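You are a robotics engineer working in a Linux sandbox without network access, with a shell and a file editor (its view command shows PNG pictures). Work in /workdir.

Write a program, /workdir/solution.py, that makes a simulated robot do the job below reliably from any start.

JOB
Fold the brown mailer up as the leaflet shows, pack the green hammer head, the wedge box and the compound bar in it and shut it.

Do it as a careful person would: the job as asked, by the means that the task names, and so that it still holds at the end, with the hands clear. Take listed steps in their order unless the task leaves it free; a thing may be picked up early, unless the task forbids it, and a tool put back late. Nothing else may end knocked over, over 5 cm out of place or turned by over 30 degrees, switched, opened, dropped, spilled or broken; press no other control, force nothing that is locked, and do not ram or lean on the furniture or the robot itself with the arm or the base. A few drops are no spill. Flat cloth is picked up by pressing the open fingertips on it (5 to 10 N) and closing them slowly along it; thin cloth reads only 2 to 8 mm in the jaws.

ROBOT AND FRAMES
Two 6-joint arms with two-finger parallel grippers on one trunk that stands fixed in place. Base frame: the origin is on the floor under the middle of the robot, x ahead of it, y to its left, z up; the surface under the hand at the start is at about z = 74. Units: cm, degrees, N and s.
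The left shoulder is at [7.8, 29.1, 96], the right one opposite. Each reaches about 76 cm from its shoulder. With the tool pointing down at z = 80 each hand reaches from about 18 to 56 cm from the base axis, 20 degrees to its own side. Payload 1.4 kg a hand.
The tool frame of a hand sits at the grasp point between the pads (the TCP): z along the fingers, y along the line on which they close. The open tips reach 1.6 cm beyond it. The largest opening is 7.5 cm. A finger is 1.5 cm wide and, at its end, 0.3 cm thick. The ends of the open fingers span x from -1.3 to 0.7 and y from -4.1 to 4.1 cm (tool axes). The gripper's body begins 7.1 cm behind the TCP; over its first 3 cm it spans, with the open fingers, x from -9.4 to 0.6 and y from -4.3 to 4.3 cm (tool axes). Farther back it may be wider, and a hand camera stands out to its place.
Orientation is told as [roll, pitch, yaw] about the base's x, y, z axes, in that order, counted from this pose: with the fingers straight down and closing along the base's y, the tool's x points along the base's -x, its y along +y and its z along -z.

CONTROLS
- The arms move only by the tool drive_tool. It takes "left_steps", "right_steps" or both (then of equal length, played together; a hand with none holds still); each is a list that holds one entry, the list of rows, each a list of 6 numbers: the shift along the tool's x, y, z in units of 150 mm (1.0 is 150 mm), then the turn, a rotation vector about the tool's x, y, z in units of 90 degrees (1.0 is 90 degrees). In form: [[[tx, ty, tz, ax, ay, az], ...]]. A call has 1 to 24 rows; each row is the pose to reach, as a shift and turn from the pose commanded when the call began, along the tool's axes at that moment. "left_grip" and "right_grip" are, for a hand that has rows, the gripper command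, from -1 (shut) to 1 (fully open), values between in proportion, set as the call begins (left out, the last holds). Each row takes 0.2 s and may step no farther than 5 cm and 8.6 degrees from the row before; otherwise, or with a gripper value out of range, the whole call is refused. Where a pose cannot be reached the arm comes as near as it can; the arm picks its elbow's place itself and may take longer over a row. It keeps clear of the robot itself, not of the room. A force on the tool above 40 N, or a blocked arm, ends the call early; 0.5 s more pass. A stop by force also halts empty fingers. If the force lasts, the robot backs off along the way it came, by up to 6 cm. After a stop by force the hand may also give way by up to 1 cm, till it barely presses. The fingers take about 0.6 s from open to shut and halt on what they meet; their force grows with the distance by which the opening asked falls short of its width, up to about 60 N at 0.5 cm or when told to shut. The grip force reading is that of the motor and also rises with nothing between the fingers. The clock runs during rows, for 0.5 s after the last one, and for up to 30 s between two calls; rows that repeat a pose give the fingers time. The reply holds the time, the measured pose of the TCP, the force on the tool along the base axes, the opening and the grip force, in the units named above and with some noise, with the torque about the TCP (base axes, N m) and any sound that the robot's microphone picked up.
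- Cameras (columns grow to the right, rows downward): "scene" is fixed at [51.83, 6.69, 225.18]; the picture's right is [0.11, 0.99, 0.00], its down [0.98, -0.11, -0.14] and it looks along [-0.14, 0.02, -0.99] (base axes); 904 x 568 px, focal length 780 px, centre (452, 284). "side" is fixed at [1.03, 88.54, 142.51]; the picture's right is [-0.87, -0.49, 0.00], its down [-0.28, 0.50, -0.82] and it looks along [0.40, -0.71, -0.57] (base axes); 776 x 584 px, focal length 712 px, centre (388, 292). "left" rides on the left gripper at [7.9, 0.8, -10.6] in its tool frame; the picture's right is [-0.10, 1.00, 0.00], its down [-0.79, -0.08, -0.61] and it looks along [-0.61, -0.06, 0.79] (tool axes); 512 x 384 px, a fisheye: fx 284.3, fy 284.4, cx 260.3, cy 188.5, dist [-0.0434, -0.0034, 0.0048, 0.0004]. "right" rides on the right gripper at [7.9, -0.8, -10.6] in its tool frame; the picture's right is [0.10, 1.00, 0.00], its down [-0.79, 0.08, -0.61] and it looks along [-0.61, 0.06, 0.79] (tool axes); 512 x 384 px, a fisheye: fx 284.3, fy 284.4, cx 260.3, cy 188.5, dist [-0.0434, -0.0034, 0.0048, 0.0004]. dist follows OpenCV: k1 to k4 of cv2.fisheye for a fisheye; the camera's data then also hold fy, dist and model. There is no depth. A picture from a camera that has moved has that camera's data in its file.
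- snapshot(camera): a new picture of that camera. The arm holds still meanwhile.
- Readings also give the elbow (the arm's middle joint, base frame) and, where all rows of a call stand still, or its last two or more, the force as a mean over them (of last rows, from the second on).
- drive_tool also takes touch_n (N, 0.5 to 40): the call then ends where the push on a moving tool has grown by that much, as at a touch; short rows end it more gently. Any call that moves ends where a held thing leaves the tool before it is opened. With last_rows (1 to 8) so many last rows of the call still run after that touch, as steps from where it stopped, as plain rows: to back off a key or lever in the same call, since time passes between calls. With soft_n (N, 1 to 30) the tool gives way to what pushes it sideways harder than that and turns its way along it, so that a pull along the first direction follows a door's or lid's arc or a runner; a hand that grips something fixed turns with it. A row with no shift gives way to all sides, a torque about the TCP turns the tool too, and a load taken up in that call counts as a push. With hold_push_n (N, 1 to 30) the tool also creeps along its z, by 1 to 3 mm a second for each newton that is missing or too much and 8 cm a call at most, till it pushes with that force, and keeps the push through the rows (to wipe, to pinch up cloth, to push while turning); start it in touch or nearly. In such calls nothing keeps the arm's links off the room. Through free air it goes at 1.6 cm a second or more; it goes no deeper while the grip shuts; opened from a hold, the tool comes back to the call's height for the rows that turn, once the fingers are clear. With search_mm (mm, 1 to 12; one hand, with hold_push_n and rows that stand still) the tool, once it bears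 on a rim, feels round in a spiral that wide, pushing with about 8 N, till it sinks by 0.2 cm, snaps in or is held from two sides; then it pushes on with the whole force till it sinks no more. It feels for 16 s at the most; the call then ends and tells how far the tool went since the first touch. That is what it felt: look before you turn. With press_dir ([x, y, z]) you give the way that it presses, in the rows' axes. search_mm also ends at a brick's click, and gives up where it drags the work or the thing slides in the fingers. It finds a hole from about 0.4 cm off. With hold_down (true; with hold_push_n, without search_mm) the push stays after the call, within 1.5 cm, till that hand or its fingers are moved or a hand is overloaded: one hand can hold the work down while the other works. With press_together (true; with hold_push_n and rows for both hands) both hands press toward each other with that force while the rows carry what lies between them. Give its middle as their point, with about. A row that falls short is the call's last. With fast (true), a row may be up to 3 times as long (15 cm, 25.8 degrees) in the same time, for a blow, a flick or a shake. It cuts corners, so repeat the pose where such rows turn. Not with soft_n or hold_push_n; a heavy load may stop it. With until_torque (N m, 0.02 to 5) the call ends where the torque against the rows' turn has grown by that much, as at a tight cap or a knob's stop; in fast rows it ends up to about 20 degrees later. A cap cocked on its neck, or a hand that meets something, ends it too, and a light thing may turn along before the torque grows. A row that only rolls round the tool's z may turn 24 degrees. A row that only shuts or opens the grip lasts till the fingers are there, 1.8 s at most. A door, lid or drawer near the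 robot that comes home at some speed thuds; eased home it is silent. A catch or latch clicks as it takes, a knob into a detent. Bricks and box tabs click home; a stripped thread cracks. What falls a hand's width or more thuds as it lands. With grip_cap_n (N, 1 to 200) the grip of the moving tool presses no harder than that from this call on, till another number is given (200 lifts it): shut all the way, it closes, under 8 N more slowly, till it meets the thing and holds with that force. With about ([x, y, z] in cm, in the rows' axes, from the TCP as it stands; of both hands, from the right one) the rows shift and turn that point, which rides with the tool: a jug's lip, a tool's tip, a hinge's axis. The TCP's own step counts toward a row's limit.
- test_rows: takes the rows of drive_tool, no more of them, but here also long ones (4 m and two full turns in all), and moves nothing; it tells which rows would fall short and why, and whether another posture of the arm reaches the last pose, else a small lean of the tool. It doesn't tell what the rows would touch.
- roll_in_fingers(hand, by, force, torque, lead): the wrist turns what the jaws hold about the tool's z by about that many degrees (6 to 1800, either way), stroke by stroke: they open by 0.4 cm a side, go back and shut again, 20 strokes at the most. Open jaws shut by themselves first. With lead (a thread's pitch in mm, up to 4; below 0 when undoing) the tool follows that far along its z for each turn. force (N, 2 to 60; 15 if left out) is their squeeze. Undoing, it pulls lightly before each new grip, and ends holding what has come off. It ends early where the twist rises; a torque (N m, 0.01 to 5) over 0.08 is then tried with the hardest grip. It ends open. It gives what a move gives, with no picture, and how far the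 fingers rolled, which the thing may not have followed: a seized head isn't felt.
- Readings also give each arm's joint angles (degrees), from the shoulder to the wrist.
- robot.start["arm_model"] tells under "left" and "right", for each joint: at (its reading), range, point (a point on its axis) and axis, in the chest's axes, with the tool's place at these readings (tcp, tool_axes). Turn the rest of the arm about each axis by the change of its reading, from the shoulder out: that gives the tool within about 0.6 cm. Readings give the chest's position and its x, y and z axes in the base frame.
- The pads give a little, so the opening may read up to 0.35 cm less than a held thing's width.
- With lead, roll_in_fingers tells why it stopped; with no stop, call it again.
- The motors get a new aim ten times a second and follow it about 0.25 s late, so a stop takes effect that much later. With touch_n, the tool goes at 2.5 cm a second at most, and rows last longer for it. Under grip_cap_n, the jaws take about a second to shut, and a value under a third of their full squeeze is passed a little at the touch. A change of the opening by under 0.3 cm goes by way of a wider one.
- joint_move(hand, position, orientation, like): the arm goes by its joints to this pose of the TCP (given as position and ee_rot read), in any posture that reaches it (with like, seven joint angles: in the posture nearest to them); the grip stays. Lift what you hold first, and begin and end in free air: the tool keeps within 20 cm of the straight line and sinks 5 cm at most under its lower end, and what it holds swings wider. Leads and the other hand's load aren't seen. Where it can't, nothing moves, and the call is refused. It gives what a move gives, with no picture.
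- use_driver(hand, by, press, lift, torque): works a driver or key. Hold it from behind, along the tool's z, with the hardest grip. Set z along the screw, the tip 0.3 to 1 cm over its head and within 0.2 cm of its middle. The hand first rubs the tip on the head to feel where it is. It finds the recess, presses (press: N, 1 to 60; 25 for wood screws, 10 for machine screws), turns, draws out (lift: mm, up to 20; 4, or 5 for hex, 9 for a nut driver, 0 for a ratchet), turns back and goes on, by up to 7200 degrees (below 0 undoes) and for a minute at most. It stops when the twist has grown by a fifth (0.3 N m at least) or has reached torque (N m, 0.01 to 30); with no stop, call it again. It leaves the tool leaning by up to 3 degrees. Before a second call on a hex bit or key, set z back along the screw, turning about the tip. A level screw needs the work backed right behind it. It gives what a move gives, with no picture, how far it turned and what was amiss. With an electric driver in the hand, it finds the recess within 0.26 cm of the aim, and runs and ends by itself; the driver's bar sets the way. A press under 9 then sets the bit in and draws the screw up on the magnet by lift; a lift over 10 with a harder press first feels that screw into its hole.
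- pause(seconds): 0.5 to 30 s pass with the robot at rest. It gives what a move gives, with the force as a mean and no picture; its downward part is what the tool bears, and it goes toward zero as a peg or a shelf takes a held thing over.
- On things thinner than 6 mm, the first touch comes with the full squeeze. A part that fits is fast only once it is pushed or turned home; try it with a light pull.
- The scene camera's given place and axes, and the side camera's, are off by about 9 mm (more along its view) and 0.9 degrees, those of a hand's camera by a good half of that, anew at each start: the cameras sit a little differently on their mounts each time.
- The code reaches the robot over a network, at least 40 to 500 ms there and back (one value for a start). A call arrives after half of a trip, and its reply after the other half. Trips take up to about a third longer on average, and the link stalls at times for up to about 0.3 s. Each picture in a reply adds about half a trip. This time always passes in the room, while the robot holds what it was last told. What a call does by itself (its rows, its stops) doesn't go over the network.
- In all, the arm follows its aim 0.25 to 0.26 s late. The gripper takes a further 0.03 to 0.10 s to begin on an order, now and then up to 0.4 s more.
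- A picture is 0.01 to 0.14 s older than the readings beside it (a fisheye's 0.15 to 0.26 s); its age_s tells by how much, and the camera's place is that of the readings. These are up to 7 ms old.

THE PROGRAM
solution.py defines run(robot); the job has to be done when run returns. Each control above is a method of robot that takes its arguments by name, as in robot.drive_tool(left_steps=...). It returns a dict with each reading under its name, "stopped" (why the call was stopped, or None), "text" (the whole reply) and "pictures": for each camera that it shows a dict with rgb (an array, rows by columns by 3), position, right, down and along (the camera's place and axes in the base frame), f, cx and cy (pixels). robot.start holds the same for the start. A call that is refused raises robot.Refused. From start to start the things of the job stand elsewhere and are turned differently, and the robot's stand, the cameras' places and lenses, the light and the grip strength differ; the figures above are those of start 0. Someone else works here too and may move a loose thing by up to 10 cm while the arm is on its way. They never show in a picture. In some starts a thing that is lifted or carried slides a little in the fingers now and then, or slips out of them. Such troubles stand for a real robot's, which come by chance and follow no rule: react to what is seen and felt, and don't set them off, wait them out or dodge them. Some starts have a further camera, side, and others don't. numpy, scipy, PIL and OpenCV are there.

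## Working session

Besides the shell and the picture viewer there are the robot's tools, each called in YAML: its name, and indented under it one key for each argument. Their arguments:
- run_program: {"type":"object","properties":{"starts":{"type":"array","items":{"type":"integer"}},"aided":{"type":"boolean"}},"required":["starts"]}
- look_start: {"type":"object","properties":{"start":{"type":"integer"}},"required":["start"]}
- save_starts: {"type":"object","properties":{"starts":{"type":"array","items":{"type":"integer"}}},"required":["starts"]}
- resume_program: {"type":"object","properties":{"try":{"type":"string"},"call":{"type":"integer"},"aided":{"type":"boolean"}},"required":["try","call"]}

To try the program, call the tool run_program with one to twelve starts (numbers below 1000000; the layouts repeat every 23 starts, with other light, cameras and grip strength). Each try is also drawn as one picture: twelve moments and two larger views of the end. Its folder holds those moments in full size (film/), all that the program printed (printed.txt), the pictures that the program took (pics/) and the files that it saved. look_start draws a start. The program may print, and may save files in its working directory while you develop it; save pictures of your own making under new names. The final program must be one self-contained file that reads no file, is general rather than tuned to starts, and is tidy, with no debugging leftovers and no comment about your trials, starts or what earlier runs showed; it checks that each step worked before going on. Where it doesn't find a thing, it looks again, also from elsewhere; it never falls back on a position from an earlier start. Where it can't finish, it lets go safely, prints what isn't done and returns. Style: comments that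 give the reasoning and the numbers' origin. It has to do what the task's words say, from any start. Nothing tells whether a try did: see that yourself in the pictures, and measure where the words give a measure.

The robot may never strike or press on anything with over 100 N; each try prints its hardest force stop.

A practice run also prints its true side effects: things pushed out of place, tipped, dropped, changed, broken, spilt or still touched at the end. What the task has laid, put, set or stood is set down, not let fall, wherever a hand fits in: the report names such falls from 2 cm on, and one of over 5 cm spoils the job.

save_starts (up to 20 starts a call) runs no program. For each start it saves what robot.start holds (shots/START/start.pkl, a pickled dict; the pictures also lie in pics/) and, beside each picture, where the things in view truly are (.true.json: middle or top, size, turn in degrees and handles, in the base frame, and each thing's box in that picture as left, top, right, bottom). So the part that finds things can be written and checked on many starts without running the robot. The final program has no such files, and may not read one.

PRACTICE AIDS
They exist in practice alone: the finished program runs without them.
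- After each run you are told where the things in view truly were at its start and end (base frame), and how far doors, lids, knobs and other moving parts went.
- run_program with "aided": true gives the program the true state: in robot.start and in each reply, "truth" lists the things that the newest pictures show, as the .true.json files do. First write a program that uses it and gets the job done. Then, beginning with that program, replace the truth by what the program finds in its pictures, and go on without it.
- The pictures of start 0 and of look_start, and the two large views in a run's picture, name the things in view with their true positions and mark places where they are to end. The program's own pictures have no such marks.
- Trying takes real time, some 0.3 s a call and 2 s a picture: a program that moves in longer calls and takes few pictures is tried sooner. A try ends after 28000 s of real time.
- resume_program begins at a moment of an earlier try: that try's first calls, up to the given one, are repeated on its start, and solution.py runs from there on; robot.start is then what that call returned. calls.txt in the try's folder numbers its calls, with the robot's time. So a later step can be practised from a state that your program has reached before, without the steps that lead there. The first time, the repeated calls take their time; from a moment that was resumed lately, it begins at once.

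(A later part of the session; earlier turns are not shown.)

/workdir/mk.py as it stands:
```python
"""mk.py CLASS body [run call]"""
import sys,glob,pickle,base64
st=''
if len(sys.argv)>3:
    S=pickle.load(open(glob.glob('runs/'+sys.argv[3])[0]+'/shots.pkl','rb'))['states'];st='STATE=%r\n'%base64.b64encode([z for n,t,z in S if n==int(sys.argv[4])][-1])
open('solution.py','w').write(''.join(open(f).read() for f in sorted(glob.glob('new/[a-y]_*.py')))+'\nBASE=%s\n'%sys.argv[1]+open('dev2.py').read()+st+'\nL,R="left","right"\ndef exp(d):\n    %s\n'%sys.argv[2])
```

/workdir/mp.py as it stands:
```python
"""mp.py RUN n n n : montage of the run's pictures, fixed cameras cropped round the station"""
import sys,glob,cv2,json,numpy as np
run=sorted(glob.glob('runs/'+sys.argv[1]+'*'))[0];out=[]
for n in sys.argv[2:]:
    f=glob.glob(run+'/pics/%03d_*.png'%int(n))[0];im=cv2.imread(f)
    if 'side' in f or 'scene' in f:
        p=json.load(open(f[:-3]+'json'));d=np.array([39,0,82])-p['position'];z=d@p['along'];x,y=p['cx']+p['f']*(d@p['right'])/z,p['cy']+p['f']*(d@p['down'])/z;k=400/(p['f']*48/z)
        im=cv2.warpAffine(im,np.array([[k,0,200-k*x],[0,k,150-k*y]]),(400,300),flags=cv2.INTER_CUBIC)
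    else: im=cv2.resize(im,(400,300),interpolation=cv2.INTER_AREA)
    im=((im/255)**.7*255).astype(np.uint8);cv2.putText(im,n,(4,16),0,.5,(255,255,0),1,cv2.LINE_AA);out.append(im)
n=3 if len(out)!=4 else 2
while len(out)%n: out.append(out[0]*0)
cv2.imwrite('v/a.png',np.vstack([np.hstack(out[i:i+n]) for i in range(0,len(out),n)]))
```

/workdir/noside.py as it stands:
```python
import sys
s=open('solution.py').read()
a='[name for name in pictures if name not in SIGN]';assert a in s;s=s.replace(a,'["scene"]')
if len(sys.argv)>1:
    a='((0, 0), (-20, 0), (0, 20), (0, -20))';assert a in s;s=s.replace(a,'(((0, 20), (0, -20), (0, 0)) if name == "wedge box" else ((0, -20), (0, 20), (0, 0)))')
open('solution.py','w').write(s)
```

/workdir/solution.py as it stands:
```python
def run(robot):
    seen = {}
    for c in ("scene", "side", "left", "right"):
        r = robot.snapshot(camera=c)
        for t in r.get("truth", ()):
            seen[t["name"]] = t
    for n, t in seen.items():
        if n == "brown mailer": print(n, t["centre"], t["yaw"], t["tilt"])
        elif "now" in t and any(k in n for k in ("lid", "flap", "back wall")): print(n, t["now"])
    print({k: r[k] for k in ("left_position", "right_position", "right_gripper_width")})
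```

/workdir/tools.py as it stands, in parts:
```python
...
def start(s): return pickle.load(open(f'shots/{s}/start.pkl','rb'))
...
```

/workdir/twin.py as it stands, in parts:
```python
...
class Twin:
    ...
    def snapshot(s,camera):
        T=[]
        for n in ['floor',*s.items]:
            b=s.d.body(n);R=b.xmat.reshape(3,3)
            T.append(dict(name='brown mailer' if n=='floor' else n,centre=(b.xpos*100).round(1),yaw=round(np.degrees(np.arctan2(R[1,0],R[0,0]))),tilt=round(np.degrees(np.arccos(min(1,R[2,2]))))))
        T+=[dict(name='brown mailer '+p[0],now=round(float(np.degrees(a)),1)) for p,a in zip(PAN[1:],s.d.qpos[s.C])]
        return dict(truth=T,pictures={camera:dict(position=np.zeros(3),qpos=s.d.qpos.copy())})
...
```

resume_program:
  try: "107_start713"
  call: 605
  aided: true

```text
start 713: the program crashed; ended at 729 s after 4 calls; force stops 0; side effects: post box lid is still touched; post box flap is still touched; picture: runs/108_start713/film.png
truly, at the start (base frame, cm): brown mailer middle [31.3, 12.7, 74.1], turned -129.0 degrees; green hammer head middle [29.9, 43.0, 75.1], turned 113.0 degrees; brown mailer inside top [31.7, 12.5, 74.3], turned -129.0 degrees; wedge box middle [34.5, -12.6, 74.9], turned -58.0 degrees; compound bar middle [36.4, -35.3, 74.9], turned -57.0 degrees; brown mailer right lid wing middle [38.7, -8.3, 74.1], turned to 0.0 degrees (shut 90.0, open 0.0); brown mailer right back ear middle [30.6, -3.1, 74.1], turned to 0.0 degrees (shut 90.0, open 0.0); brown mailer right wall top middle [20.4, -0.8, 74.1], turned to 0.0 degrees (shut 90.0, open 0.0); brown mailer right inner wall middle [18.1, -3.6, 74.1], turned to 0.0 degrees (shut 90.0, open 0.0); brown mailer front wall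 middle [24.0, 18.7, 74.1], turned to 0.0 degrees (shut 90.0, open 0.0); brown mailer right outer wall middle [22.7, 2.0, 74.1], turned to 0.0 degrees (shut 90.0, open 0.0); brown mailer lid middle [46.0, 0.9, 74.1], turned to -0.0 degrees (shut 90.0, open 0.0); brown mailer back wall middle [38.8, 6.7, 74.1], turned to -0.0 degrees (shut 90.0, open 0.0); brown mailer left front ear middle [32.1, 28.5, 74.1], turned to -0.0 degrees (shut 90.0, open 0.0); brown mailer left outer wall middle [39.9, 23.4, 74.1], turned to 0.0 degrees (shut 90.0, open 0.0); brown mailer right front ear middle [16.0, 8.7, 74.1], turned to -0.0 degrees (shut 90.0, open 0.0)
truly, at the end (base frame, cm): brown mailer middle [37.7, 0.1, 74.1], turned -91.0 degrees; green hammer head middle [36.9, 5.0, 75.4], turned 89.0 degrees; brown mailer inside top [38.1, 0.1, 74.3], turned -91.0 degrees; wedge box middle [38.0, 0.2, 75.2], turned 180.0 degrees; compound bar middle [38.3, -4.6, 75.2], turned 1.0 degrees; brown mailer tuck flap middle [36.8, 0.1, 88.8], turned to 123.9 degrees (shut 90.0, open 0.0); brown mailer lid middle [41.0, 0.1, 86.2], turned to 26.4 degrees (shut 90.0, open 0.0); brown mailer back wall middle [43.8, 0.0, 77.5], turned to 91.2 degrees (shut 90.0, open 0.0); brown mailer right lid wing middle [38.6, -9.1, 85.1], turned to 90.1 degrees (shut 90.0, open 0.0); brown mailer left inner wall middle [37.8, 9.7, 77.6], turned to 97.6 degrees (shut 90.0, open 0.0); brown mailer left wall top middle [37.8, 10.1, 80.9], turned to 81.7 degrees (shut 90.0, open 0.0); brown mailer left lid wing middle [38.8, 9.3, 85.1], turned to 90.0 degrees (shut 90.0, open 0.0); brown mailer left outer wall middle [37.8, 10.5, 77.5], turned to 89.6 degrees (shut 90.0, open 0.0); brown mailer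 right wall top middle [37.6, -9.9, 80.9], turned to 81.7 degrees (shut 90.0, open 0.0); brown mailer front wall middle [31.4, 0.2, 77.5], turned to 86.7 degrees (shut 90.0, open 0.0); brown mailer left front ear middle [34.3, 10.2, 77.5], turned to 89.5 degrees (shut 90.0, open 0.0)
truly, parts that move: brown mailer right lid wing turns from 90 (shut) to 0 (open) degrees: 0 at the start, 0 to 171.1 on the way, 90.1 at the end; brown mailer right back ear turns from 90 (shut) to 0 (open) degrees: 0 at the start, -8.8 to 141.7 on the way, 89.5 at the end; brown mailer right wall top turns from 90 (shut) to 0 (open) degrees: 0 at the start, -0.1 to 99.2 on the way, 81.7 at the end; brown mailer right inner wall turns from 90 (shut) to 0 (open) degrees: 0 at the start, 0 to 100 on the way, 98.3 at the end; brown mailer front wall turns from 90 (shut) to 0 (open) degrees: 0 at the start, 0 to 139.5 on the way, 86.7 at the end; brown mailer right outer wall turns from 90 (shut) to 0 (open) degrees: 0 at the start, 0 to 90.4 on the way, 89.6 at the end; brown mailer lid turns from 90 (shut) to 0 (open) degrees: -0 at the start, -2.7 to 28.9 on the way, 26.4 at the end; brown mailer back wall turns from 90 (shut) to 0 (open) degrees: -0 at the start, -0.1 to 140.7 on the way, 91.2 at the end
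brown mailer [37.7, 0.1, 74.1] -91.0 0
brown mailer tuck flap 123.9
brown mailer lid 26.4
brown mailer back wall 91.2
brown mailer right lid wing 90.1
brown mailer left lid wing 90.0
Traceback (most recent call last):
  File "solution.py", line 10, in run
    print({k: r[k] for k in ("left_position", "right_position", "right_gripper_width")})
              ~^^^
KeyError: 'left_position'
```

```bash
cd /workdir && ls runs/108_start713/pics runs/108_start713/film; python3 mp.py 108_start713 $(ls runs/108_start713/pics | grep png | sort -n | tail -4 | cut -d_ -f1)
```

```text
runs/108_start713/film:
00_0s.png
01_36s.png
02_64s.png
03_101s.png
04_144s.png
05_201s.png
06_251s.png
07_345s.png
08_475s.png
09_621s.png
10_690s.png
11_729s.png

runs/108_start713/pics:
659_scene.json
659_scene.png
660_side.json
660_side.png
661_left.json
661_left.png
662_right.json
662_right.png
```

View /workdir/v/a.png

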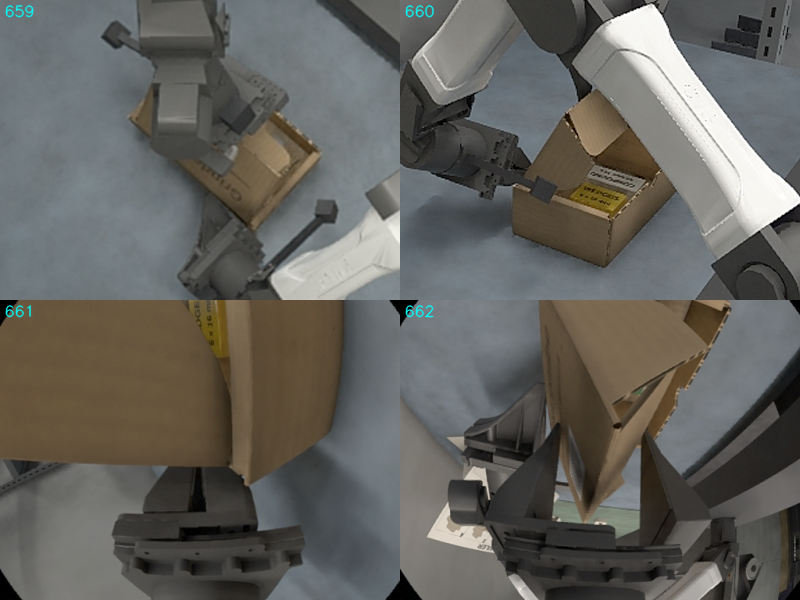

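```bash
cd /workdir && grep -l " s2 " runs/*/notes.txt | tail -8; for f in $(grep -l " s2 " runs/*/notes.txt | tail -4); do echo $f; grep -E "^ +(s1|s2|s4|s5)" $f | cut -c1-130; done
```

```text
runs/082_start2002/notes.txt
runs/082_start4004/notes.txt
runs/088_start10/notes.txt
runs/088_start2002/notes.txt
runs/088_start22/notes.txt
runs/088_start3003/notes.txt
runs/088_start4004/notes.txt
runs/088_start9009/notes.txt
runs/088_start22/notes.txt
  s1 [-0.4  0.3  0.6] [-0.2  0.1  0.2] 7.22 | t791 
  s1 [-0.1  0.1  1.3] [ 0.1 -0.1  0.3] 6.32 | t793 
  s2 30 28.49 103.74 [0.1 0.  2. ] [-0.  -0.   0.3] 6.03 | t795 
  s2 38 36.7 103.71 [ 0.3 -0.2  2.8] [-0.1 -0.1  0.3] 6.03 | t796 
  s2 44 41.6 103.63 [ 0.4 -0.5  3.3] [-0.1 -0.2  0.2] 6.02 | t798 
  s2 51 47.69 104.08 [ 0.3 -0.9  3.6] [-0.1 -0.2  0.1] 6.02 | t799 
  s2 56 51.95 104.39 [ 0.1 -1.3  3.6] [-0.2 -0.3 -0.1] 6.02 | t800 
  s2 62 58.73 102.9 [-0.1 -1.4  3.5] [-0.1 -0.1 -0. ] 6.03 | t800 
  s2 66 62.36 102.54 [-0.4 -1.2  3.1] [-0.1 -0.1 -0.1] 6.03 | t801 
  s4 [-0.4  1.   1.5] 6.0 | t802 
  s5 [-0.8  0.4  0.4] 7.47 | t804 
runs/088_start3003/notes.txt
  s1 [0.3 0.1 0.1] [0.  0.3 0.1] 7.21 | t647 
  s1 [0.7 0.5 1. ] [0.1 0.3 0.4] 6.03 | t648 
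  s2 30 31.24 98.98 [1.  1.3 1.7] [0.1 0.3 0.3] 6.03 | t650 
  s2 38 38.87 100.85 [1.3 1.6 2.7] [0.  0.1 0.4] 6.03 | t651 
  s2 44 39.58 104.48 [1.3 1.2 2.8] [-0.  -0.3 -0. ] 6.03 | t652 
  s2 51 45.11 108.8 [ 1.1 -0.1  3.3] [-0.2 -0.6  0. ] 6.02 | t653 
  s2 56 48.94 109.56 [ 0.7 -1.6  3.5] [-0.3 -0.7 -0.1] 6.03 | t654 
  s2 62 55.83 107.7 [ 0.5 -2.6  3.5] [-0.2 -0.5 -0.2] 6.03 | t655 
  s2 66 60.11 106.92 [ 0.3 -3.4  3.4] [-0.1 -0.4 -0.2] 6.03 | t656 
  s4 [-0.3  0.6  1.4] 6.04 | t657 
  s5 [-0.4 -0.1  0.2] 7.45 | t659 
runs/088_start4004/notes.txt
  s1 [0.3 0.1 1.1] [-0.1  0.1  0.2] 7.24 | t723 
  s1 [ 0.7 -0.1  1.9] [ 0.1 -0.2  0.3] 6.24 | t724 
  s2 30 27.96 101.69 [0.9 0.  2.2] [ 0.1 -0.   0.1] 6.06 | t726 
  s2 38 35.27 102.3 [0.9 0.1 2.4] [-0.1 -0.1  0.1] 6.06 | t727 
  s2 44 41.09 102.94 [ 0.9 -0.1  2.7] [-0.1 -0.1  0.1] 6.06 | t728 
  s2 51 47.87 103.98 [ 1.  -0.5  3.1] [-0.1 -0.2  0.1] 6.06 | t729 
  s2 56 52.48 104.0 [ 0.9 -0.9  3.3] [-0.1 -0.2  0. ] 6.03 | t730 
  s2 62 58.6 104.11 [ 1.  -1.5  3.7] [-0.1 -0.2  0. ] 6.03 | t731 
  s2 66 62.33 104.32 [ 0.9 -2.   3.9] [-0.1 -0.2 -0. ] 6.03 | t731 
  s4 [-0.5  1.   1.6] 5.96 | t733 
  s5 [-0.8  0.3  0.4] 7.45 | t735 
runs/088_start9009/notes.txt
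  s1 [-0.   0.2  1. ] [-0.1  0.1  0.2] 7.2 | t902 
  s1 [ 0.2 -0.1  1.8] [ 0.  -0.2  0.4] 6.01 | t904 
  s2 30 27.72 103.19 [ 0.4 -0.2  2.3] [ 0.  -0.1  0.2] 6.03 | t906 
  s2 38 35.04 104.53 [ 0.4 -0.6  2.8] [-0.1 -0.2  0.2] 6.03 | t908 
  s2 44 41.37 103.51 [ 0.5 -0.9  3.2] [-0.1 -0.2  0.1] 6.02 | t910 
  s2 51 47.85 103.92 [ 0.4 -1.2  3.5] [-0.2 -0.2  0.1] 6.02 | t911 
  s2 56 52.41 103.97 [ 0.2 -1.6  3.5] [-0.2 -0.2 -0. ] 6.02 | t912 
  s2 62 58.42 102.72 [-0.  -1.5  3.3] [-0.1 -0.1 -0.1] 6.02 | t913 
  s2 66 62.43 104.16 [-0.1 -2.   3.5] [-0.2 -0.2 -0. ] 6.03 | t914 
  s4 [-0.6  1.   1.6] 6.01 | t916 
  s5 [-0.8  0.4  0.4] 7.5 | t918 
```

```bash
cd /workdir && python3 mk.py Folder "peek2(d,'s1','s2','s4','s5'); d.job()" && python3 noside.py
```

```text
(no output)
```

run_program:
  starts: [713,706,714]
  aided: true

```text
start 713: the program ran to its end; ended at 761 s after 658 calls; force stops 0; side effects: none; picture: runs/109_start713/film.png
truly, at the start (base frame, cm): brown mailer middle [31.3, 12.7, 74.1], turned -129.0 degrees; green hammer head middle [29.9, 43.0, 75.1], turned 113.0 degrees; brown mailer inside top [31.7, 12.5, 74.3], turned -129.0 degrees; wedge box middle [34.5, -12.6, 74.9], turned -58.0 degrees; compound bar middle [36.4, -35.3, 74.9], turned -57.0 degrees; brown mailer right lid wing middle [38.7, -8.3, 74.1], turned to 0.0 degrees (shut 90.0, open 0.0); brown mailer right back ear middle [30.6, -3.1, 74.1], turned to 0.0 degrees (shut 90.0, open 0.0); brown mailer right wall top middle [20.4, -0.8, 74.1], turned to 0.0 degrees (shut 90.0, open 0.0); brown mailer right inner wall middle [18.1, -3.6, 74.1], turned to 0.0 degrees (shut 90.0, open 0.0); brown mailer front wall middle [24.0, 18.7, 74.1],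 turned to 0.0 degrees (shut 90.0, open 0.0); brown mailer right outer wall middle [22.7, 2.0, 74.1], turned to 0.0 degrees (shut 90.0, open 0.0); brown mailer lid middle [46.0, 0.9, 74.1], turned to -0.0 degrees (shut 90.0, open 0.0); brown mailer back wall middle [38.8, 6.7, 74.1], turned to -0.0 degrees (shut 90.0, open 0.0); brown mailer left front ear middle [32.1, 28.5, 74.1], turned to -0.0 degrees (shut 90.0, open 0.0); brown mailer left outer wall middle [39.9, 23.4, 74.1], turned to 0.0 degrees (shut 90.0, open 0.0); brown mailer right front ear middle [16.0, 8.7, 74.1], turned to -0.0 degrees (shut 90.0, open 0.0)
truly, at the end (base frame, cm): brown mailer middle [38.4, -0.5, 74.1], turned -89.0 degrees; green hammer head middle [37.4, 4.4, 75.4], turned 91.0 degrees; brown mailer inside top [38.8, -0.5, 74.3], turned -89.0 degrees; wedge box middle [38.6, -0.3, 75.2], turned -178.0 degrees; compound bar middle [39.4, -5.2, 75.2], turned 2.0 degrees; brown mailer right wall top middle [38.6, -10.6, 80.9], turned to 82.4 degrees (shut 90.0, open 0.0); brown mailer left wall top middle [38.2, 9.5, 80.9], turned to 81.3 degrees (shut 90.0, open 0.0); brown mailer right front ear middle [35.0, -10.6, 77.5], turned to 89.5 degrees (shut 90.0, open 0.0); brown mailer right outer wall middle [38.6, -10.9, 77.5], turned to 89.6 degrees (shut 90.0, open 0.0); brown mailer right inner wall middle [38.6, -10.2, 77.6], turned to 97.0 degrees (shut 90.0, open 0.0); brown mailer right lid wing middle [38.6, -9.6, 78.1], turned to 92.7 degrees (shut 90.0, open 0.0); brown mailer right back ear middle [41.9, -10.5, 77.3], turned to 89.6 degrees (shut 90.0, open 0.0); brown mailer left front ear middle [34.6, 9.4, 77.5], turned to 89.5 degrees (shut 90.0, open 0.0); brown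 mailer left outer wall middle [38.2, 9.8, 77.5], turned to 89.6 degrees (shut 90.0, open 0.0); brown mailer left inner wall middle [38.2, 9.1, 77.7], turned to 98.0 degrees (shut 90.0, open 0.0); brown mailer left lid wing middle [38.3, 8.5, 78.1], turned to 93.0 degrees (shut 90.0, open 0.0)
truly, parts that move: brown mailer right lid wing turns from 90 (shut) to 0 (open) degrees: 0 at the start, 0 to 172 on the way, 92.7 at the end; brown mailer right back ear turns from 90 (shut) to 0 (open) degrees: 0 at the start, -6.3 to 140.6 on the way, 89.6 at the end; brown mailer right wall top turns from 90 (shut) to 0 (open) degrees: 0 at the start, -0.1 to 99.3 on the way, 82.4 at the end; brown mailer right inner wall turns from 90 (shut) to 0 (open) degrees: 0 at the start, 0 to 100.4 on the way, 97 at the end; brown mailer front wall turns from 90 (shut) to 0 (open) degrees: 0 at the start, 0 to 139.6 on the way, 86.5 at the end; brown mailer right outer wall turns from 90 (shut) to 0 (open) degrees: 0 at the start, 0 to 90.4 on the way, 89.6 at the end; brown mailer lid turns from 90 (shut) to 0 (open) degrees: -0 at the start, -1.8 to 91.1 on the way, 91.1 at the end; brown mailer back wall turns from 90 (shut) to 0 (open) degrees: -0 at the start, -0.1 to 139.2 on the way, 91.1 at the end
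  SEE 94 0.9 | t760 38.4 -0.5 -89

start 706: the program ran to its end; ended at 734 s after 659 calls; force stops 0; side effects: none; picture: runs/109_start706/film.png
truly, at the start (base frame, cm): brown mailer middle [36.6, -7.8, 74.1], turned -101.0 degrees; green hammer head middle [31.5, 29.5, 75.1], turned 26.0 degrees; brown mailer inside top [37.0, -7.9, 74.3], turned -101.0 degrees; wedge box middle [47.1, -33.7, 74.9], turned 126.0 degrees; compound bar middle [34.7, -41.2, 74.9], turned -51.0 degrees; brown mailer right inner wall middle [32.7, -28.5, 74.1], turned to 0.0 degrees (shut 90.0, open 0.0); brown mailer right wall top middle [33.4, -24.9, 74.1], turned to 0.0 degrees (shut 90.0, open 0.0); brown mailer right outer wall middle [34.0, -21.3, 74.1], turned to 0.0 degrees (shut 90.0, open 0.0); brown mailer left front ear middle [29.8, 6.5, 74.1], turned to -0.0 degrees (shut 90.0, open 0.0); brown mailer right back ear middle [43.4, -22.1, 74.1], turned to 0.0 degrees (shut 90.0, open 0.0); brown mailer right front ear middle [25.0, -18.6, 74.1], turned to -0.0 degrees (shut 90.0, open 0.0); brown mailer front wall middle [27.3, -6.0, 74.1], turned to 0.0 degrees (shut 90.0, open 0.0); brown mailer left outer wall middle [39.2, 5.6, 74.1], turned to 0.0 degrees (shut 90.0, open 0.0); brown mailer left wall top middle [39.9, 9.2, 74.1], turned to 0.0 degrees (shut 90.0, open 0.0); brown mailer left inner wall middle [40.6, 12.8, 74.1], turned to 0.0 degrees (shut 90.0, open 0.0); brown mailer right lid wing middle [53.0, -22.9, 74.1], turned to 0.0 degrees (shut 90.0, open 0.0)
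truly, at the end (base frame, cm): brown mailer middle [38.8, -0.6, 74.1], turned -91.0 degrees; green hammer head middle [38.1, 4.3, 75.4], turned 88.0 degrees; brown mailer inside top [39.2, -0.6, 74.3], turned -91.0 degrees; wedge box middle [38.8, -0.4, 75.2], turned 179.0 degrees; compound bar middle [39.1, -5.3, 75.2], turned -1.0 degrees; brown mailer right wall top middle [38.5, -10.6, 80.9], turned to 81.2 degrees (shut 90.0, open 0.0); brown mailer left wall top middle [39.0, 9.4, 80.9], turned to 81.2 degrees (shut 90.0, open 0.0); brown mailer right front ear middle [34.9, -10.5, 77.5], turned to 89.5 degrees (shut 90.0, open 0.0); brown mailer right outer wall middle [38.5, -11.0, 77.5], turned to 89.6 degrees (shut 90.0, open 0.0); brown mailer right inner wall middle [38.5, -10.3, 77.7], turned to 98.1 degrees (shut 90.0, open 0.0); brown mailer right lid wing middle [38.6, -9.7, 78.1], turned to 93.3 degrees (shut 90.0, open 0.0); brown mailer left front ear middle [35.4, 9.5, 77.5], turned to 89.5 degrees (shut 90.0, open 0.0); brown mailer right back ear middle [41.9, -10.7, 77.3], turned to 89.6 degrees (shut 90.0, open 0.0); brown mailer left outer wall middle [39.1, 9.7, 77.5], turned to 89.6 degrees (shut 90.0, open 0.0); brown mailer left inner wall middle [39.0, 9.0, 77.7], turned to 98.1 degrees (shut 90.0, open 0.0); brown mailer left lid wing middle [39.1, 8.5, 78.1], turned to 92.7 degrees (shut 90.0, open 0.0)
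truly, parts that move: brown mailer right inner wall turns from 90 (shut) to 0 (open) degrees: 0 at the start, 0 to 103.3 on the way, 98.1 at the end; brown mailer right wall top turns from 90 (shut) to 0 (open) degrees: 0 at the start, -0.2 to 99.1 on the way, 81.2 at the end; brown mailer right outer wall turns from 90 (shut) to 0 (open) degrees: 0 at the start, 0 to 90.4 on the way, 89.6 at the end; brown mailer left front ear turns from 90 (shut) to 0 (open) degrees: -0 at the start, -3.6 to 153 on the way, 89.5 at the end; brown mailer right back ear turns from 90 (shut) to 0 (open) degrees: 0 at the start, -9.6 to 141.8 on the way, 89.6 at the end; brown mailer right front ear turns from 90 (shut) to 0 (open) degrees: -0 at the start, -3.5 to 150 on the way, 89.5 at the end; brown mailer front wall turns from 90 (shut) to 0 (open) degrees: 0 at the start, 0 to 139.2 on the way, 86.3 at the end; brown mailer left outer wall turns from 90 (shut) to 0 (open) degrees: 0 at the start, -0.1 to 90.4 on the way, 89.6 at the end
  SEE 95 0.98 | t734 38.8 -0.6 -91

start 714: the program ran to its end; ended at 992 s after 677 calls; force stops 0; side effects: none; picture: runs/109_start714/film.png
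truly, at the start (base frame, cm): brown mailer middle [46.7, -17.4, 74.1], turned -21.0 degrees; green hammer head middle [33.3, 12.6, 75.1], turned -33.0 degrees; brown mailer inside top [46.9, -17.0, 74.3], turned -21.0 degrees; wedge box middle [31.7, -34.7, 74.9], turned 81.0 degrees; compound bar middle [39.8, -48.7, 74.9], turned -13.0 degrees; brown mailer left inner wall middle [27.1, -10.0, 74.1], turned to 0.0 degrees (shut 90.0, open 0.0); brown mailer left wall top middle [30.4, -11.2, 74.1], turned to 0.0 degrees (shut 90.0, open 0.0); brown mailer left back ear middle [38.1, -4.1, 74.1], turned to 0.0 degrees (shut 90.0, open 0.0); brown mailer left outer wall middle [33.9, -12.5, 74.1], turned to 0.0 degrees (shut 90.0, open 0.0); brown mailer left lid wing middle [42.4, 4.5, 74.1], turned to 0.0 degrees (shut 90.0, open 0.0); brown mailer left front ear middle [31.5, -21.6, 74.1], turned to -0.0 degrees (shut 90.0, open 0.0); brown mailer front wall middle [43.4, -26.2, 74.1], turned to 0.0 degrees (shut 90.0, open 0.0); brown mailer back wall middle [50.1, -8.4, 74.1], turned to -0.0 degrees (shut 90.0, open 0.0); brown mailer lid middle [53.4, 0.3, 74.1], turned to -0.0 degrees (shut 90.0, open 0.0); brown mailer right front ear middle [55.4, -30.6, 74.1], turned to -0.0 degrees (shut 90.0, open 0.0); brown mailer tuck flap middle [56.5, 8.7, 74.1], turned to -0.0 degrees (shut 90.0, open 0.0)
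truly, at the end (base frame, cm): brown mailer middle [38.4, -1.0, 74.1], turned -90.0 degrees; green hammer head middle [37.5, 3.8, 75.4], turned 90.0 degrees; brown mailer inside top [38.8, -1.0, 74.3], turned -90.0 degrees; wedge box middle [38.4, -0.7, 75.2], turned -180.0 degrees; brown mailer right wall top middle [38.3, -11.1, 80.9], turned to 82.4 degrees (shut 90.0, open 0.0); brown mailer left wall top middle [38.4, 9.0, 80.9], turned to 81.8 degrees (shut 90.0, open 0.0); brown mailer right front ear middle [34.7, -11.0, 77.5], turned to 89.5 degrees (shut 90.0, open 0.0); brown mailer right outer wall middle [38.3, -11.4, 77.5], turned to 89.6 degrees (shut 90.0, open 0.0); brown mailer right inner wall middle [38.3, -10.7, 77.6], turned to 96.9 degrees (shut 90.0, open 0.0); brown mailer right lid wing middle [38.4, -10.1, 78.1], turned to 93.3 degrees (shut 90.0, open 0.0); brown mailer right back ear middle [41.6, -11.1, 77.3], turned to 89.6 degrees (shut 90.0, open 0.0); brown mailer left front ear middle [34.8, 9.0, 77.5], turned to 89.5 degrees (shut 90.0, open 0.0); brown mailer left outer wall middle [38.4, 9.3, 77.5], turned to 89.6 degrees (shut 90.0, open 0.0); brown mailer left inner wall middle [38.4, 8.6, 77.6], turned to 97.5 degrees (shut 90.0, open 0.0); brown mailer left lid wing middle [38.5, 7.8, 78.1], turned to 97.9 degrees (shut 90.0, open 0.0); brown mailer left back ear middle [41.7, 9.0, 77.3], turned to 89.6 degrees (shut 90.0, open 0.0)
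truly, parts that move: brown mailer left inner wall turns from 90 (shut) to 0 (open) degrees: 0 at the start, 0 to 104.6 on the way, 97.5 at the end; brown mailer left wall top turns from 90 (shut) to 0 (open) degrees: 0 at the start, 0 to 97.7 on the way, 81.8 at the end; brown mailer left back ear turns from 90 (shut) to 0 (open) degrees: 0 at the start, -11.7 to 143.2 on the way, 89.6 at the end; brown mailer left outer wall turns from 90 (shut) to 0 (open) degrees: 0 at the start, -0.1 to 90.4 on the way, 89.6 at the end; brown mailer left lid wing turns from 90 (shut) to 0 (open) degrees: 0 at the start, 0 to 172 on the way, 97.9 at the end; brown mailer left front ear turns from 90 (shut) to 0 (open) degrees: -0 at the start, -3.7 to 150.8 on the way, 89.5 at the end; brown mailer front wall turns from 90 (shut) to 0 (open) degrees: 0 at the start, 0 to 139.2 on the way, 86.5 at the end; brown mailer back wall turns from 90 (shut) to 0 (open) degrees: -0 at the start, -0.1 to 142.3 on the way, 91.1 at the end
  SEE 97 0.96 | t990 38.4 -1 -90
```

```bash
cd /workdir && cp final3.py solution.py; for f in runs/109_*/notes.txt; do echo $f; grep -B2 -A22 -m1 -E "^#[0-9]+ shut" $f | cut -c1-150; done
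```

```text
runs/109_start706/notes.txt
  flap [-0.2 -0.3 -0.1] 0.23 | t685 
  SEE 83 0.95 | t695 38.9 -0.5 -91 Rg=93
#598 shut
  s1 [0.2 0.2 1. ] [-0.   0.1  0.2] 7.25 | t709  ba=91 li=20 fl=95
  s1 [0.4 0.  1.5] [ 0.1 -0.2  0.2] 6.0 | t711  fl=103
  s2 30 29.11 101.53 [0.7 0.3 2. ] [0.1 0.1 0.2] 6.01 | t714  li=28 fl=106
  s2 38 36.32 103.49 [0.9 0.1 2.7] [-0.1 -0.1  0.3] 6.01 | t715  li=36
  s2 44 42.0 103.55 [ 1.  -0.2  3.3] [-0.1 -0.1  0.2] 6.01 | t717  li=42
  s2 51 47.93 103.29 [ 1.  -0.5  3.5] [-0.1 -0.2  0. ] 6.01 | t719  li=49
  s2 56 52.82 103.26 [ 0.9 -0.6  3.5] [-0.1 -0.2 -0. ] 5.97 | t720  li=54
  s2 62 58.65 103.62 [ 0.8 -0.9  3.6] [-0.1 -0.2 -0.1] 5.97 | t721  li=60
  s2 66 62.79 103.61 [ 0.7 -1.1  3.7] [-0.1 -0.2 -0. ] 5.97 | t723  li=64
  s4 [-0.4  0.9  1.6] 5.96 | t724  li=86 fl=93
  s5 [-0.7  0.4  0.4] 7.45 | t727  li=91 fl=88
  SEE 95 0.98 | t734 38.8 -0.6 -91
runs/109_start713/notes.txt
  flap [-0.2 -0.2 -0.1] 0.22 | t711 
  SEE 82 0.94 | t721 38.6 -0.1 -89 Rg=93
#597 shut
  s1 [-0.2  0.2  1.1] [-0.3 -0.   0.3] 7.24 | t735  ba=91 li=19 fl=97
  s1 [-0.  -0.1  1.6] [ 0.  -0.3  0.2] 5.98 | t736  fl=107
  s2 30 28.34 103.39 [ 0.1 -0.2  2.1] [-0.  -0.   0.2] 5.97 | t739  li=26 fl=109
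  s2 38 36.17 103.52 [ 0.2 -0.4  2.7] [-0.1 -0.1  0.2] 5.95 | t741  li=34
  s2 44 41.74 103.27 [ 0.1 -0.7  3. ] [-0.2 -0.1  0.1] 5.95 | t743  li=40
  s2 51 48.33 103.1 [-0.  -0.8  3.1] [-0.2 -0.1  0. ] 5.95 | t744  li=47
  s2 56 52.96 103.9 [-0.3 -1.1  3.1] [-0.3 -0.2  0. ] 5.95 | t746  li=52
  s2 62 59.01 103.62 [-0.5 -1.4  3.2] [-0.2 -0.2 -0. ] 5.95 | t747  li=59
  s2 66 63.09 102.52 [-0.7 -1.3  3. ] [-0.1 -0.1 -0.1] 5.95 | t748  li=63
  s4 [-0.8  1.3  1.7] 5.96 | t750  li=86 fl=93
  s5 [-1.   0.7  0.4] 7.45 | t753  li=91 fl=88
  SEE 94 0.9 | t760 38.4 -0.5 -89
runs/109_start714/notes.txt
  flap [-0.2 -0.2 -0.1] 0.23 | t916 
  SEE 85 0.95 | t928 38.5 -0.7 -90 Rg=93
#616 shut
  s1 [0.2 0.3 1. ] [-0.1  0.1  0.2] 7.26 | t947  ba=91 li=20 fl=95
  s1 [0.5 0.2 2.3] [-0.  -0.   0.6] 5.96 | t950  fl=107
  s2 30 28.83 102.45 [0.5 0.3 2.7] [-0.1  0.   0.2] 5.97 | t954  li=27
  s2 38 36.43 102.45 [0.5 0.3 3.1] [-0.1 -0.   0.2] 5.98 | t958  li=35
  s2 44 42.5 101.94 [0.6 0.4 3.5] [-0.1 -0.   0.1] 5.97 | t962  li=41
  s2 51 47.6 104.34 [ 0.5 -0.   3.7] [-0.1 -0.2  0. ] 5.98 | t964  li=48 fl=110
  s2 56 52.09 104.58 [ 0.3 -0.4  3.8] [-0.1 -0.3 -0. ] 5.98 | t967  li=53
  s2 62 58.57 105.08 [ 0.3 -1.2  4.2] [-0.1 -0.3  0. ] 5.97 | t970  li=59
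  s2 66 62.09 104.93 [ 0.1 -1.7  4.2] [-0.2 -0.3 -0.1] 5.97 | t973  li=63
  s4 [-0.3  0.9  1.5] 5.97 | t976  li=84 fl=94
  s5 [-0.5  0.2  0.4] 7.44 | t981  li=91 fl=88
  SEE 97 0.96 | t990 38.4 -1 -90
```

```bash
cd /workdir && cat > /tmp/peek.py <<'E'
def run(robot):
    print({k: robot.start[k] for k in ("left_position", "right_position", "right_ee_rot", "right_gripper_width")})
    seen = {}
    for c in ("scene", "side", "left", "right"):
        r = robot.snapshot(camera=c)
        for t in r.get("truth", ()):
            seen[t["name"]] = t
    for n, t in seen.items():
        if n == "brown mailer": print(n, t["centre"], t["yaw"], t["tilt"])
        elif "now" in t and any(k in n for k in ("lid", "flap", "back wall")): print(n, t["now"])
E
cp /tmp/peek.py solution.py
```

```text
(no output)
```

resume_program:
  try: "107_start713"
  call: 608
  aided: true

```text
start 713: the program ran to its end; ended at 733 s after 4 calls; force stops 0; side effects: post box lid is still touched; post box flap is still touched; picture: runs/110_start713/film.png
truly, at the start (base frame, cm): brown mailer middle [31.3, 12.7, 74.1], turned -129.0 degrees; green hammer head middle [29.9, 43.0, 75.1], turned 113.0 degrees; brown mailer inside top [31.7, 12.5, 74.3], turned -129.0 degrees; wedge box middle [34.5, -12.6, 74.9], turned -58.0 degrees; compound bar middle [36.4, -35.3, 74.9], turned -57.0 degrees; brown mailer right lid wing middle [38.7, -8.3, 74.1], turned to 0.0 degrees (shut 90.0, open 0.0); brown mailer right back ear middle [30.6, -3.1, 74.1], turned to 0.0 degrees (shut 90.0, open 0.0); brown mailer right wall top middle [20.4, -0.8, 74.1], turned to 0.0 degrees (shut 90.0, open 0.0); brown mailer right inner wall middle [18.1, -3.6, 74.1],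 turned to 0.0 degrees (shut 90.0, open 0.0); brown mailer front wall middle [24.0, 18.7, 74.1], turned to 0.0 degrees (shut 90.0, open 0.0); brown mailer right outer wall middle [22.7, 2.0, 74.1], turned to 0.0 degrees (shut 90.0, open 0.0); brown mailer lid middle [46.0, 0.9, 74.1], turned to -0.0 degrees (shut 90.0, open 0.0); brown mailer back wall middle [38.8, 6.7, 74.1], turned to -0.0 degrees (shut 90.0, open 0.0); brown mailer left front ear middle [32.1, 28.5, 74.1], turned to -0.0 degrees (shut 90.0, open 0.0); brown mailer left outer wall middle [39.9, 23.4, 74.1], turned to 0.0 degrees (shut 90.0, open 0.0); brown mailer right front ear middle [16.0, 8.7, 74.1], turned to -0.0 degrees (shut 90.0, open 0.0)
truly, at the end (base frame, cm): brown mailer middle [37.5, 0.2, 74.1], turned -91.0 degrees; green hammer head middle [36.8, 5.1, 75.4], turned 88.0 degrees; brown mailer inside top [37.9, 0.2, 74.3], turned -91.0 degrees; wedge box middle [37.8, 0.4, 75.2], turned 179.0 degrees; compound bar middle [38.1, -4.5, 75.2], turned 0.0 degrees; brown mailer tuck flap middle [35.3, 0.3, 87.8], turned to 120.4 degrees (shut 90.0, open 0.0); brown mailer lid middle [40.0, 0.2, 85.7], turned to 34.6 degrees (shut 90.0, open 0.0); brown mailer back wall middle [43.5, 0.1, 77.5], turned to 91.2 degrees (shut 90.0, open 0.0); brown mailer right lid wing middle [37.7, -9.0, 84.3], turned to 90.1 degrees (shut 90.0, open 0.0); brown mailer left inner wall middle [37.7, 9.9, 77.6], turned to 97.6 degrees (shut 90.0, open 0.0); brown mailer left wall top middle [37.7, 10.2, 80.9], turned to 81.7 degrees (shut 90.0, open 0.0); brown mailer left lid wing middle [38.1, 9.4, 84.3], turned to 90.0 degrees (shut 90.0, open 0.0); brown mailer left outer wall middle [37.7, 10.6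, 77.5], turned to 89.6 degrees (shut 90.0, open 0.0); brown mailer right wall top middle [37.2, -9.8, 80.9], turned to 81.7 degrees (shut 90.0, open 0.0); brown mailer front wall middle [31.1, 0.4, 77.5], turned to 86.7 degrees (shut 90.0, open 0.0); brown mailer right inner wall middle [37.3, -9.4, 77.6], turned to 97.6 degrees (shut 90.0, open 0.0)
truly, parts that move: brown mailer right lid wing turns from 90 (shut) to 0 (open) degrees: 0 at the start, 0 to 90.1 on the way, 90.1 at the end; brown mailer right back ear turns from 90 (shut) to 0 (open) degrees: 0 at the start, 0 to 0 on the way, 0 at the end; brown mailer right wall top turns from 90 (shut) to 0 (open) degrees: 0 at the start, 0 to 81.7 on the way, 81.7 at the end; brown mailer right inner wall turns from 90 (shut) to 0 (open) degrees: 0 at the start, 0 to 97.6 on the way, 97.6 at the end; brown mailer front wall turns from 90 (shut) to 0 (open) degrees: 0 at the start, 0 to 86.7 on the way, 86.7 at the end; brown mailer right outer wall turns from 90 (shut) to 0 (open) degrees: 0 at the start, 0 to 0 on the way, 0 at the end; brown mailer lid turns from 90 (shut) to 0 (open) degrees: -0 at the start, -0 to 34.6 on the way, 34.6 at the end; brown mailer back wall turns from 90 (shut) to 0 (open) degrees: -0 at the start, -0 to 91.2 on the way, 91.2 at the end
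{'left_position': [45.68, 4.87, 79.91], 'right_position': [35.51, 1.2, 87.67], 'right_ee_rot': [-29.2, -27.5, 102.9], 'right_gripper_width': 5.98}
brown mailer [37.5, 0.2, 74.1] -91.0 0
brown mailer tuck flap 120.4
brown mailer lid 34.6
brown mailer back wall 91.2
brown mailer right lid wing 90.1
brown mailer left lid wing 90.0
```

```bash
cd /workdir && cp final3.py solution.py; python3 mp.py 110_start713 $(ls runs/110_start713/pics | grep png | sort -n | tail -4 | cut -d_ -f1)
```

```text
(no output)
```

View /workdir/v/a.png

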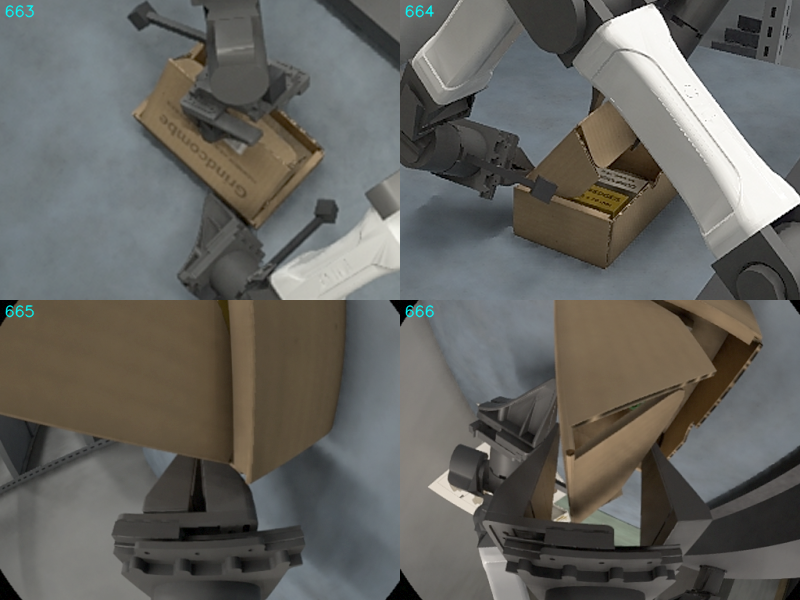

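```bash
cd /workdir && sed -n 1,60p new/f_eyes.py; echo ...; sed -n 150,236p new/f_eyes.py
```

```text
# ---- Calibrating and looking -----------------------------------------------------------------------------------------

# A view with its camera's pose in the blank's frame, and the number of the place where the blank lay then.
Sighting = namedtuple("Sighting", "view place axes placing")

# Arguments of grip() for the calibration. They span the leans that the folding uses.
LEANS = [(0, 0, -90), (0, 30, -90), (5, 25, -160), (32, 20, -150), (55, 0, -90), (25, -15, -45),
         (55, 0, 0), (30, 30, 0), (25, 5, 40), (0, 0, 0), (40, 10, -10)]

# How far an arm's `fix` may be off (degrees, cm, degrees): the tool is stated to lie 2 to 6 degrees from its reading.
ARM_DOUBT = vec(2, 2, 2, 2, 2, 2, 1, 1, 1, 1, 1)

# The box's pose on the bench, with how far a coarse search leaves it off.
POSE = dict(x=2, y=2, yaw=4)

# Where the creases of a side come to rest if it is rolled in and its tabs do not catch: at about half their bend.
SPRUNG = dict(wall=45, rim=55, liner=40)


class Eyes(Rig):
    """Calibrates arms and cameras on the flat blank and keeps track of the mailer.

    `box` is the present belief. `unsure` holds the last seen angles of creases that were worked on since, `fast` the
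    creases whose angle is known (untouched or locked), and `pincher` the hand that holds the front wall."""

    pincher = None

    def __init__(self, robot):
        super().__init__(robot)
        pictures = robot.start["pictures"]
        self.fixed = [name for name in pictures if name not in SIGN]
        self.mount = {name: np.zeros(6) for name in pictures}
        self.cast = {name: bench_cast(name, picture) for name, picture in pictures.items()}
        self.bracket = {}
        for h in SIGN:
            (p, R), (c, C) = self.reading(h), View(h, pictures[h], self.cast[h]).given
            self.bracket[h] = R.T @ (c - p), R.T @ C
        self.sightings, self.placings = [], []
        self.box, self.unsure, self.fast = dict(FLAT), {}, dict.fromkeys(NAMES[1:], 0.0)

    @property
    def centre(self):
        return vec(self.box["x"], self.box["y"], TABLE)

    def locate(self, view):
        """Correct a view's stated camera pose by the calibration."""
        c, C = view.given
        if view.name in SIGN:
            offset, axes = self.bracket[view.name]
            p, R = self.arm[view.name].real(c - C @ axes.T @ offset, C @ axes.T)
            c, C = p + R @ offset, R @ axes
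        view.place, view.axes = c + C @ self.mount[view.name][:3], C @ spin(self.mount[view.name][3:])

    def shoot(self, *cameras):
        replies = {name: self.robot.snapshot(camera=name) for name in cameras}
        self.clicks += sum(reply["text"].count("click") for reply in replies.values())
        views = [View(name, reply["pictures"][name], self.cast[name]) for name, reply in replies.items()]
        for view in views:
...
        worth = in_sight.mean(1) - 0.012 * tips[:, 2] - 0.002 * abs(aside.mean(1))
        other = self.balls(OTHER[h])
        for tip in tips[np.argsort(-worth)[:150]]:
            if leeway(h, tip, R) > 3:
                balls = posture(h, tip, R, self.opening(h))
                if gap(balls, other) > 4 and (balls[:, 0] + balls[:, 3]).max() < 52:
                    return Way(tip, R)

    def find_blank(self):
        """Find the flat mailer anywhere on the bench and return the views, those of the fixed cameras first."""
        self.park(*SIGN)
        views = self.shoot(*self.fixed, *SIGN)
        score, box = search_blank(views, range(-180, 180, 4))
        if score < 0.5:
            for h, (y, lean) in product(SIGN, ((22, 22), (10, 0))):
                views += self.glance(h, 30, y, 100, lean, 22)
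            score, box = search_blank(views, range(-180, 180, 4))
        require(score > 0.25, "the flat mailer is nowhere to be seen")
        self.box = fit_edges(views, box, POSE, (10, 6, 4, 3))
        return views

    def calibrate(self, leans):
        """Look at the blank with each hand in many leans. Folding needs the fingertips within 2 or 3 mm."""
        for _ in range(3):
            known = len(self.sightings)
            views = self.find_blank()
            self.placings.append([self.box[k] for k in POSE])
            for view in views:
                self.sight(view)
            for h in SIGN:
                for lean in leans:
                    if way := self.viewpoint(h, mirrored(h, grip(*lean))):
                        with suppress(Trouble):
                            self.jump(h, way)
                            self.sight(*self.shoot(h))
                self.park(h)
            # The views only agree if nobody moved the blank meanwhile.
            before, after = (fit_edges(some, self.box, POSE, (10, 6, 3))
                             for some in (views[:len(self.fixed)], self.shoot(*self.fixed)))
            if max(abs(before[k] - after[k]) for k in POSE) > 0.4:
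                del self.sightings[known:]
                continue
            good = [s.view.name for s, stray in zip(self.sightings, self.adjust()) if stray < 40]
            self.note("calibrated", len(self.sightings), *map(good.count, self.mount))
            self.trusted = [name for name in self.mount if name in good]
            if min(map(good.count, SIGN)) >= 5:
                return
        raise Trouble("the hand cameras do not find the flat mailer")

    def expect(self, angles):
        """Announce the angles at which a move should leave some creases."""
        self.unsure = {**{name: self.box[name] for name in angles}, **self.unsure}
        self.fast = {name: angle for name, angle in self.fast.items() if name not in angles}
        self.box.update(angles)

    def read_box(self, views):
        """Fit the model to the views: (share of its outline that is found, box). The coarse fit starts from what
        is expected, from how things were before, in case the move did nothing, and from a side that has sprung open.
        The back wall is always in doubt, since it sways with the lid on it."""
        patches = [view.patches(self.centre) for view in views]
        loose = [name for name in NAMES[1:] if name not in self.fast]
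        unsure = [name for name in loose if name in self.unsure or name == "back"]
        sprung = {name: SPRUNG[part] for name in self.unsure if (part := name.split()[-1]) in SPRUNG}
        guesses = [{}, *(guess for guess in (self.unsure, sprung) if len(guess) > 1)]
        starts = [{**self.box, **guess, **self.fast} for guess in guesses]
        box = min((fit_panels(patches, start, self.box, loose, unsure) for start in starts), key=lambda fit: fit[0])[1]
        box = fit_edges(views, box,
                        {"x": 0.6, "y": 0.6, "yaw": 1.5, **{name: 6 if name in unsure else 2 for name in NAMES[1:]}})
        found = np.concatenate([((m.quality > 0.2) & (abs(m.offset) < 2))[m.outer]
                                for m in (view.match(box, 3) for view in views)])
        return found.sum() / (len(found) + 5), box

    def see(self, busy=None):
        """Look at the mailer with the fixed cameras and the idle hands, and update the belief."""
        idle = [h for h in SIGN if h not in (self.pincher, busy)]
        self.park(*idle)
        views = self.shoot(*(name for name in self.fixed if name in self.trusted), *idle)
        share, box = self.read_box(views)
        # A right fit finds over 0.7 of the outline and a wrong one under 0.35. In doubt, look from elsewhere too.
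        if share < 0.6:
            self.expect({name: self.box[name] for name in NAMES[1:] if not self.fast.get(name)})
            for h in idle:
                views += self.glance(h, 30, 22, 100, 22, 22)
            self.note("again", share)
            share, box = self.read_box(views)
        require(share > 0.42, "the mailer does not look as it should")
        self.box, self.unsure = box, {}
```

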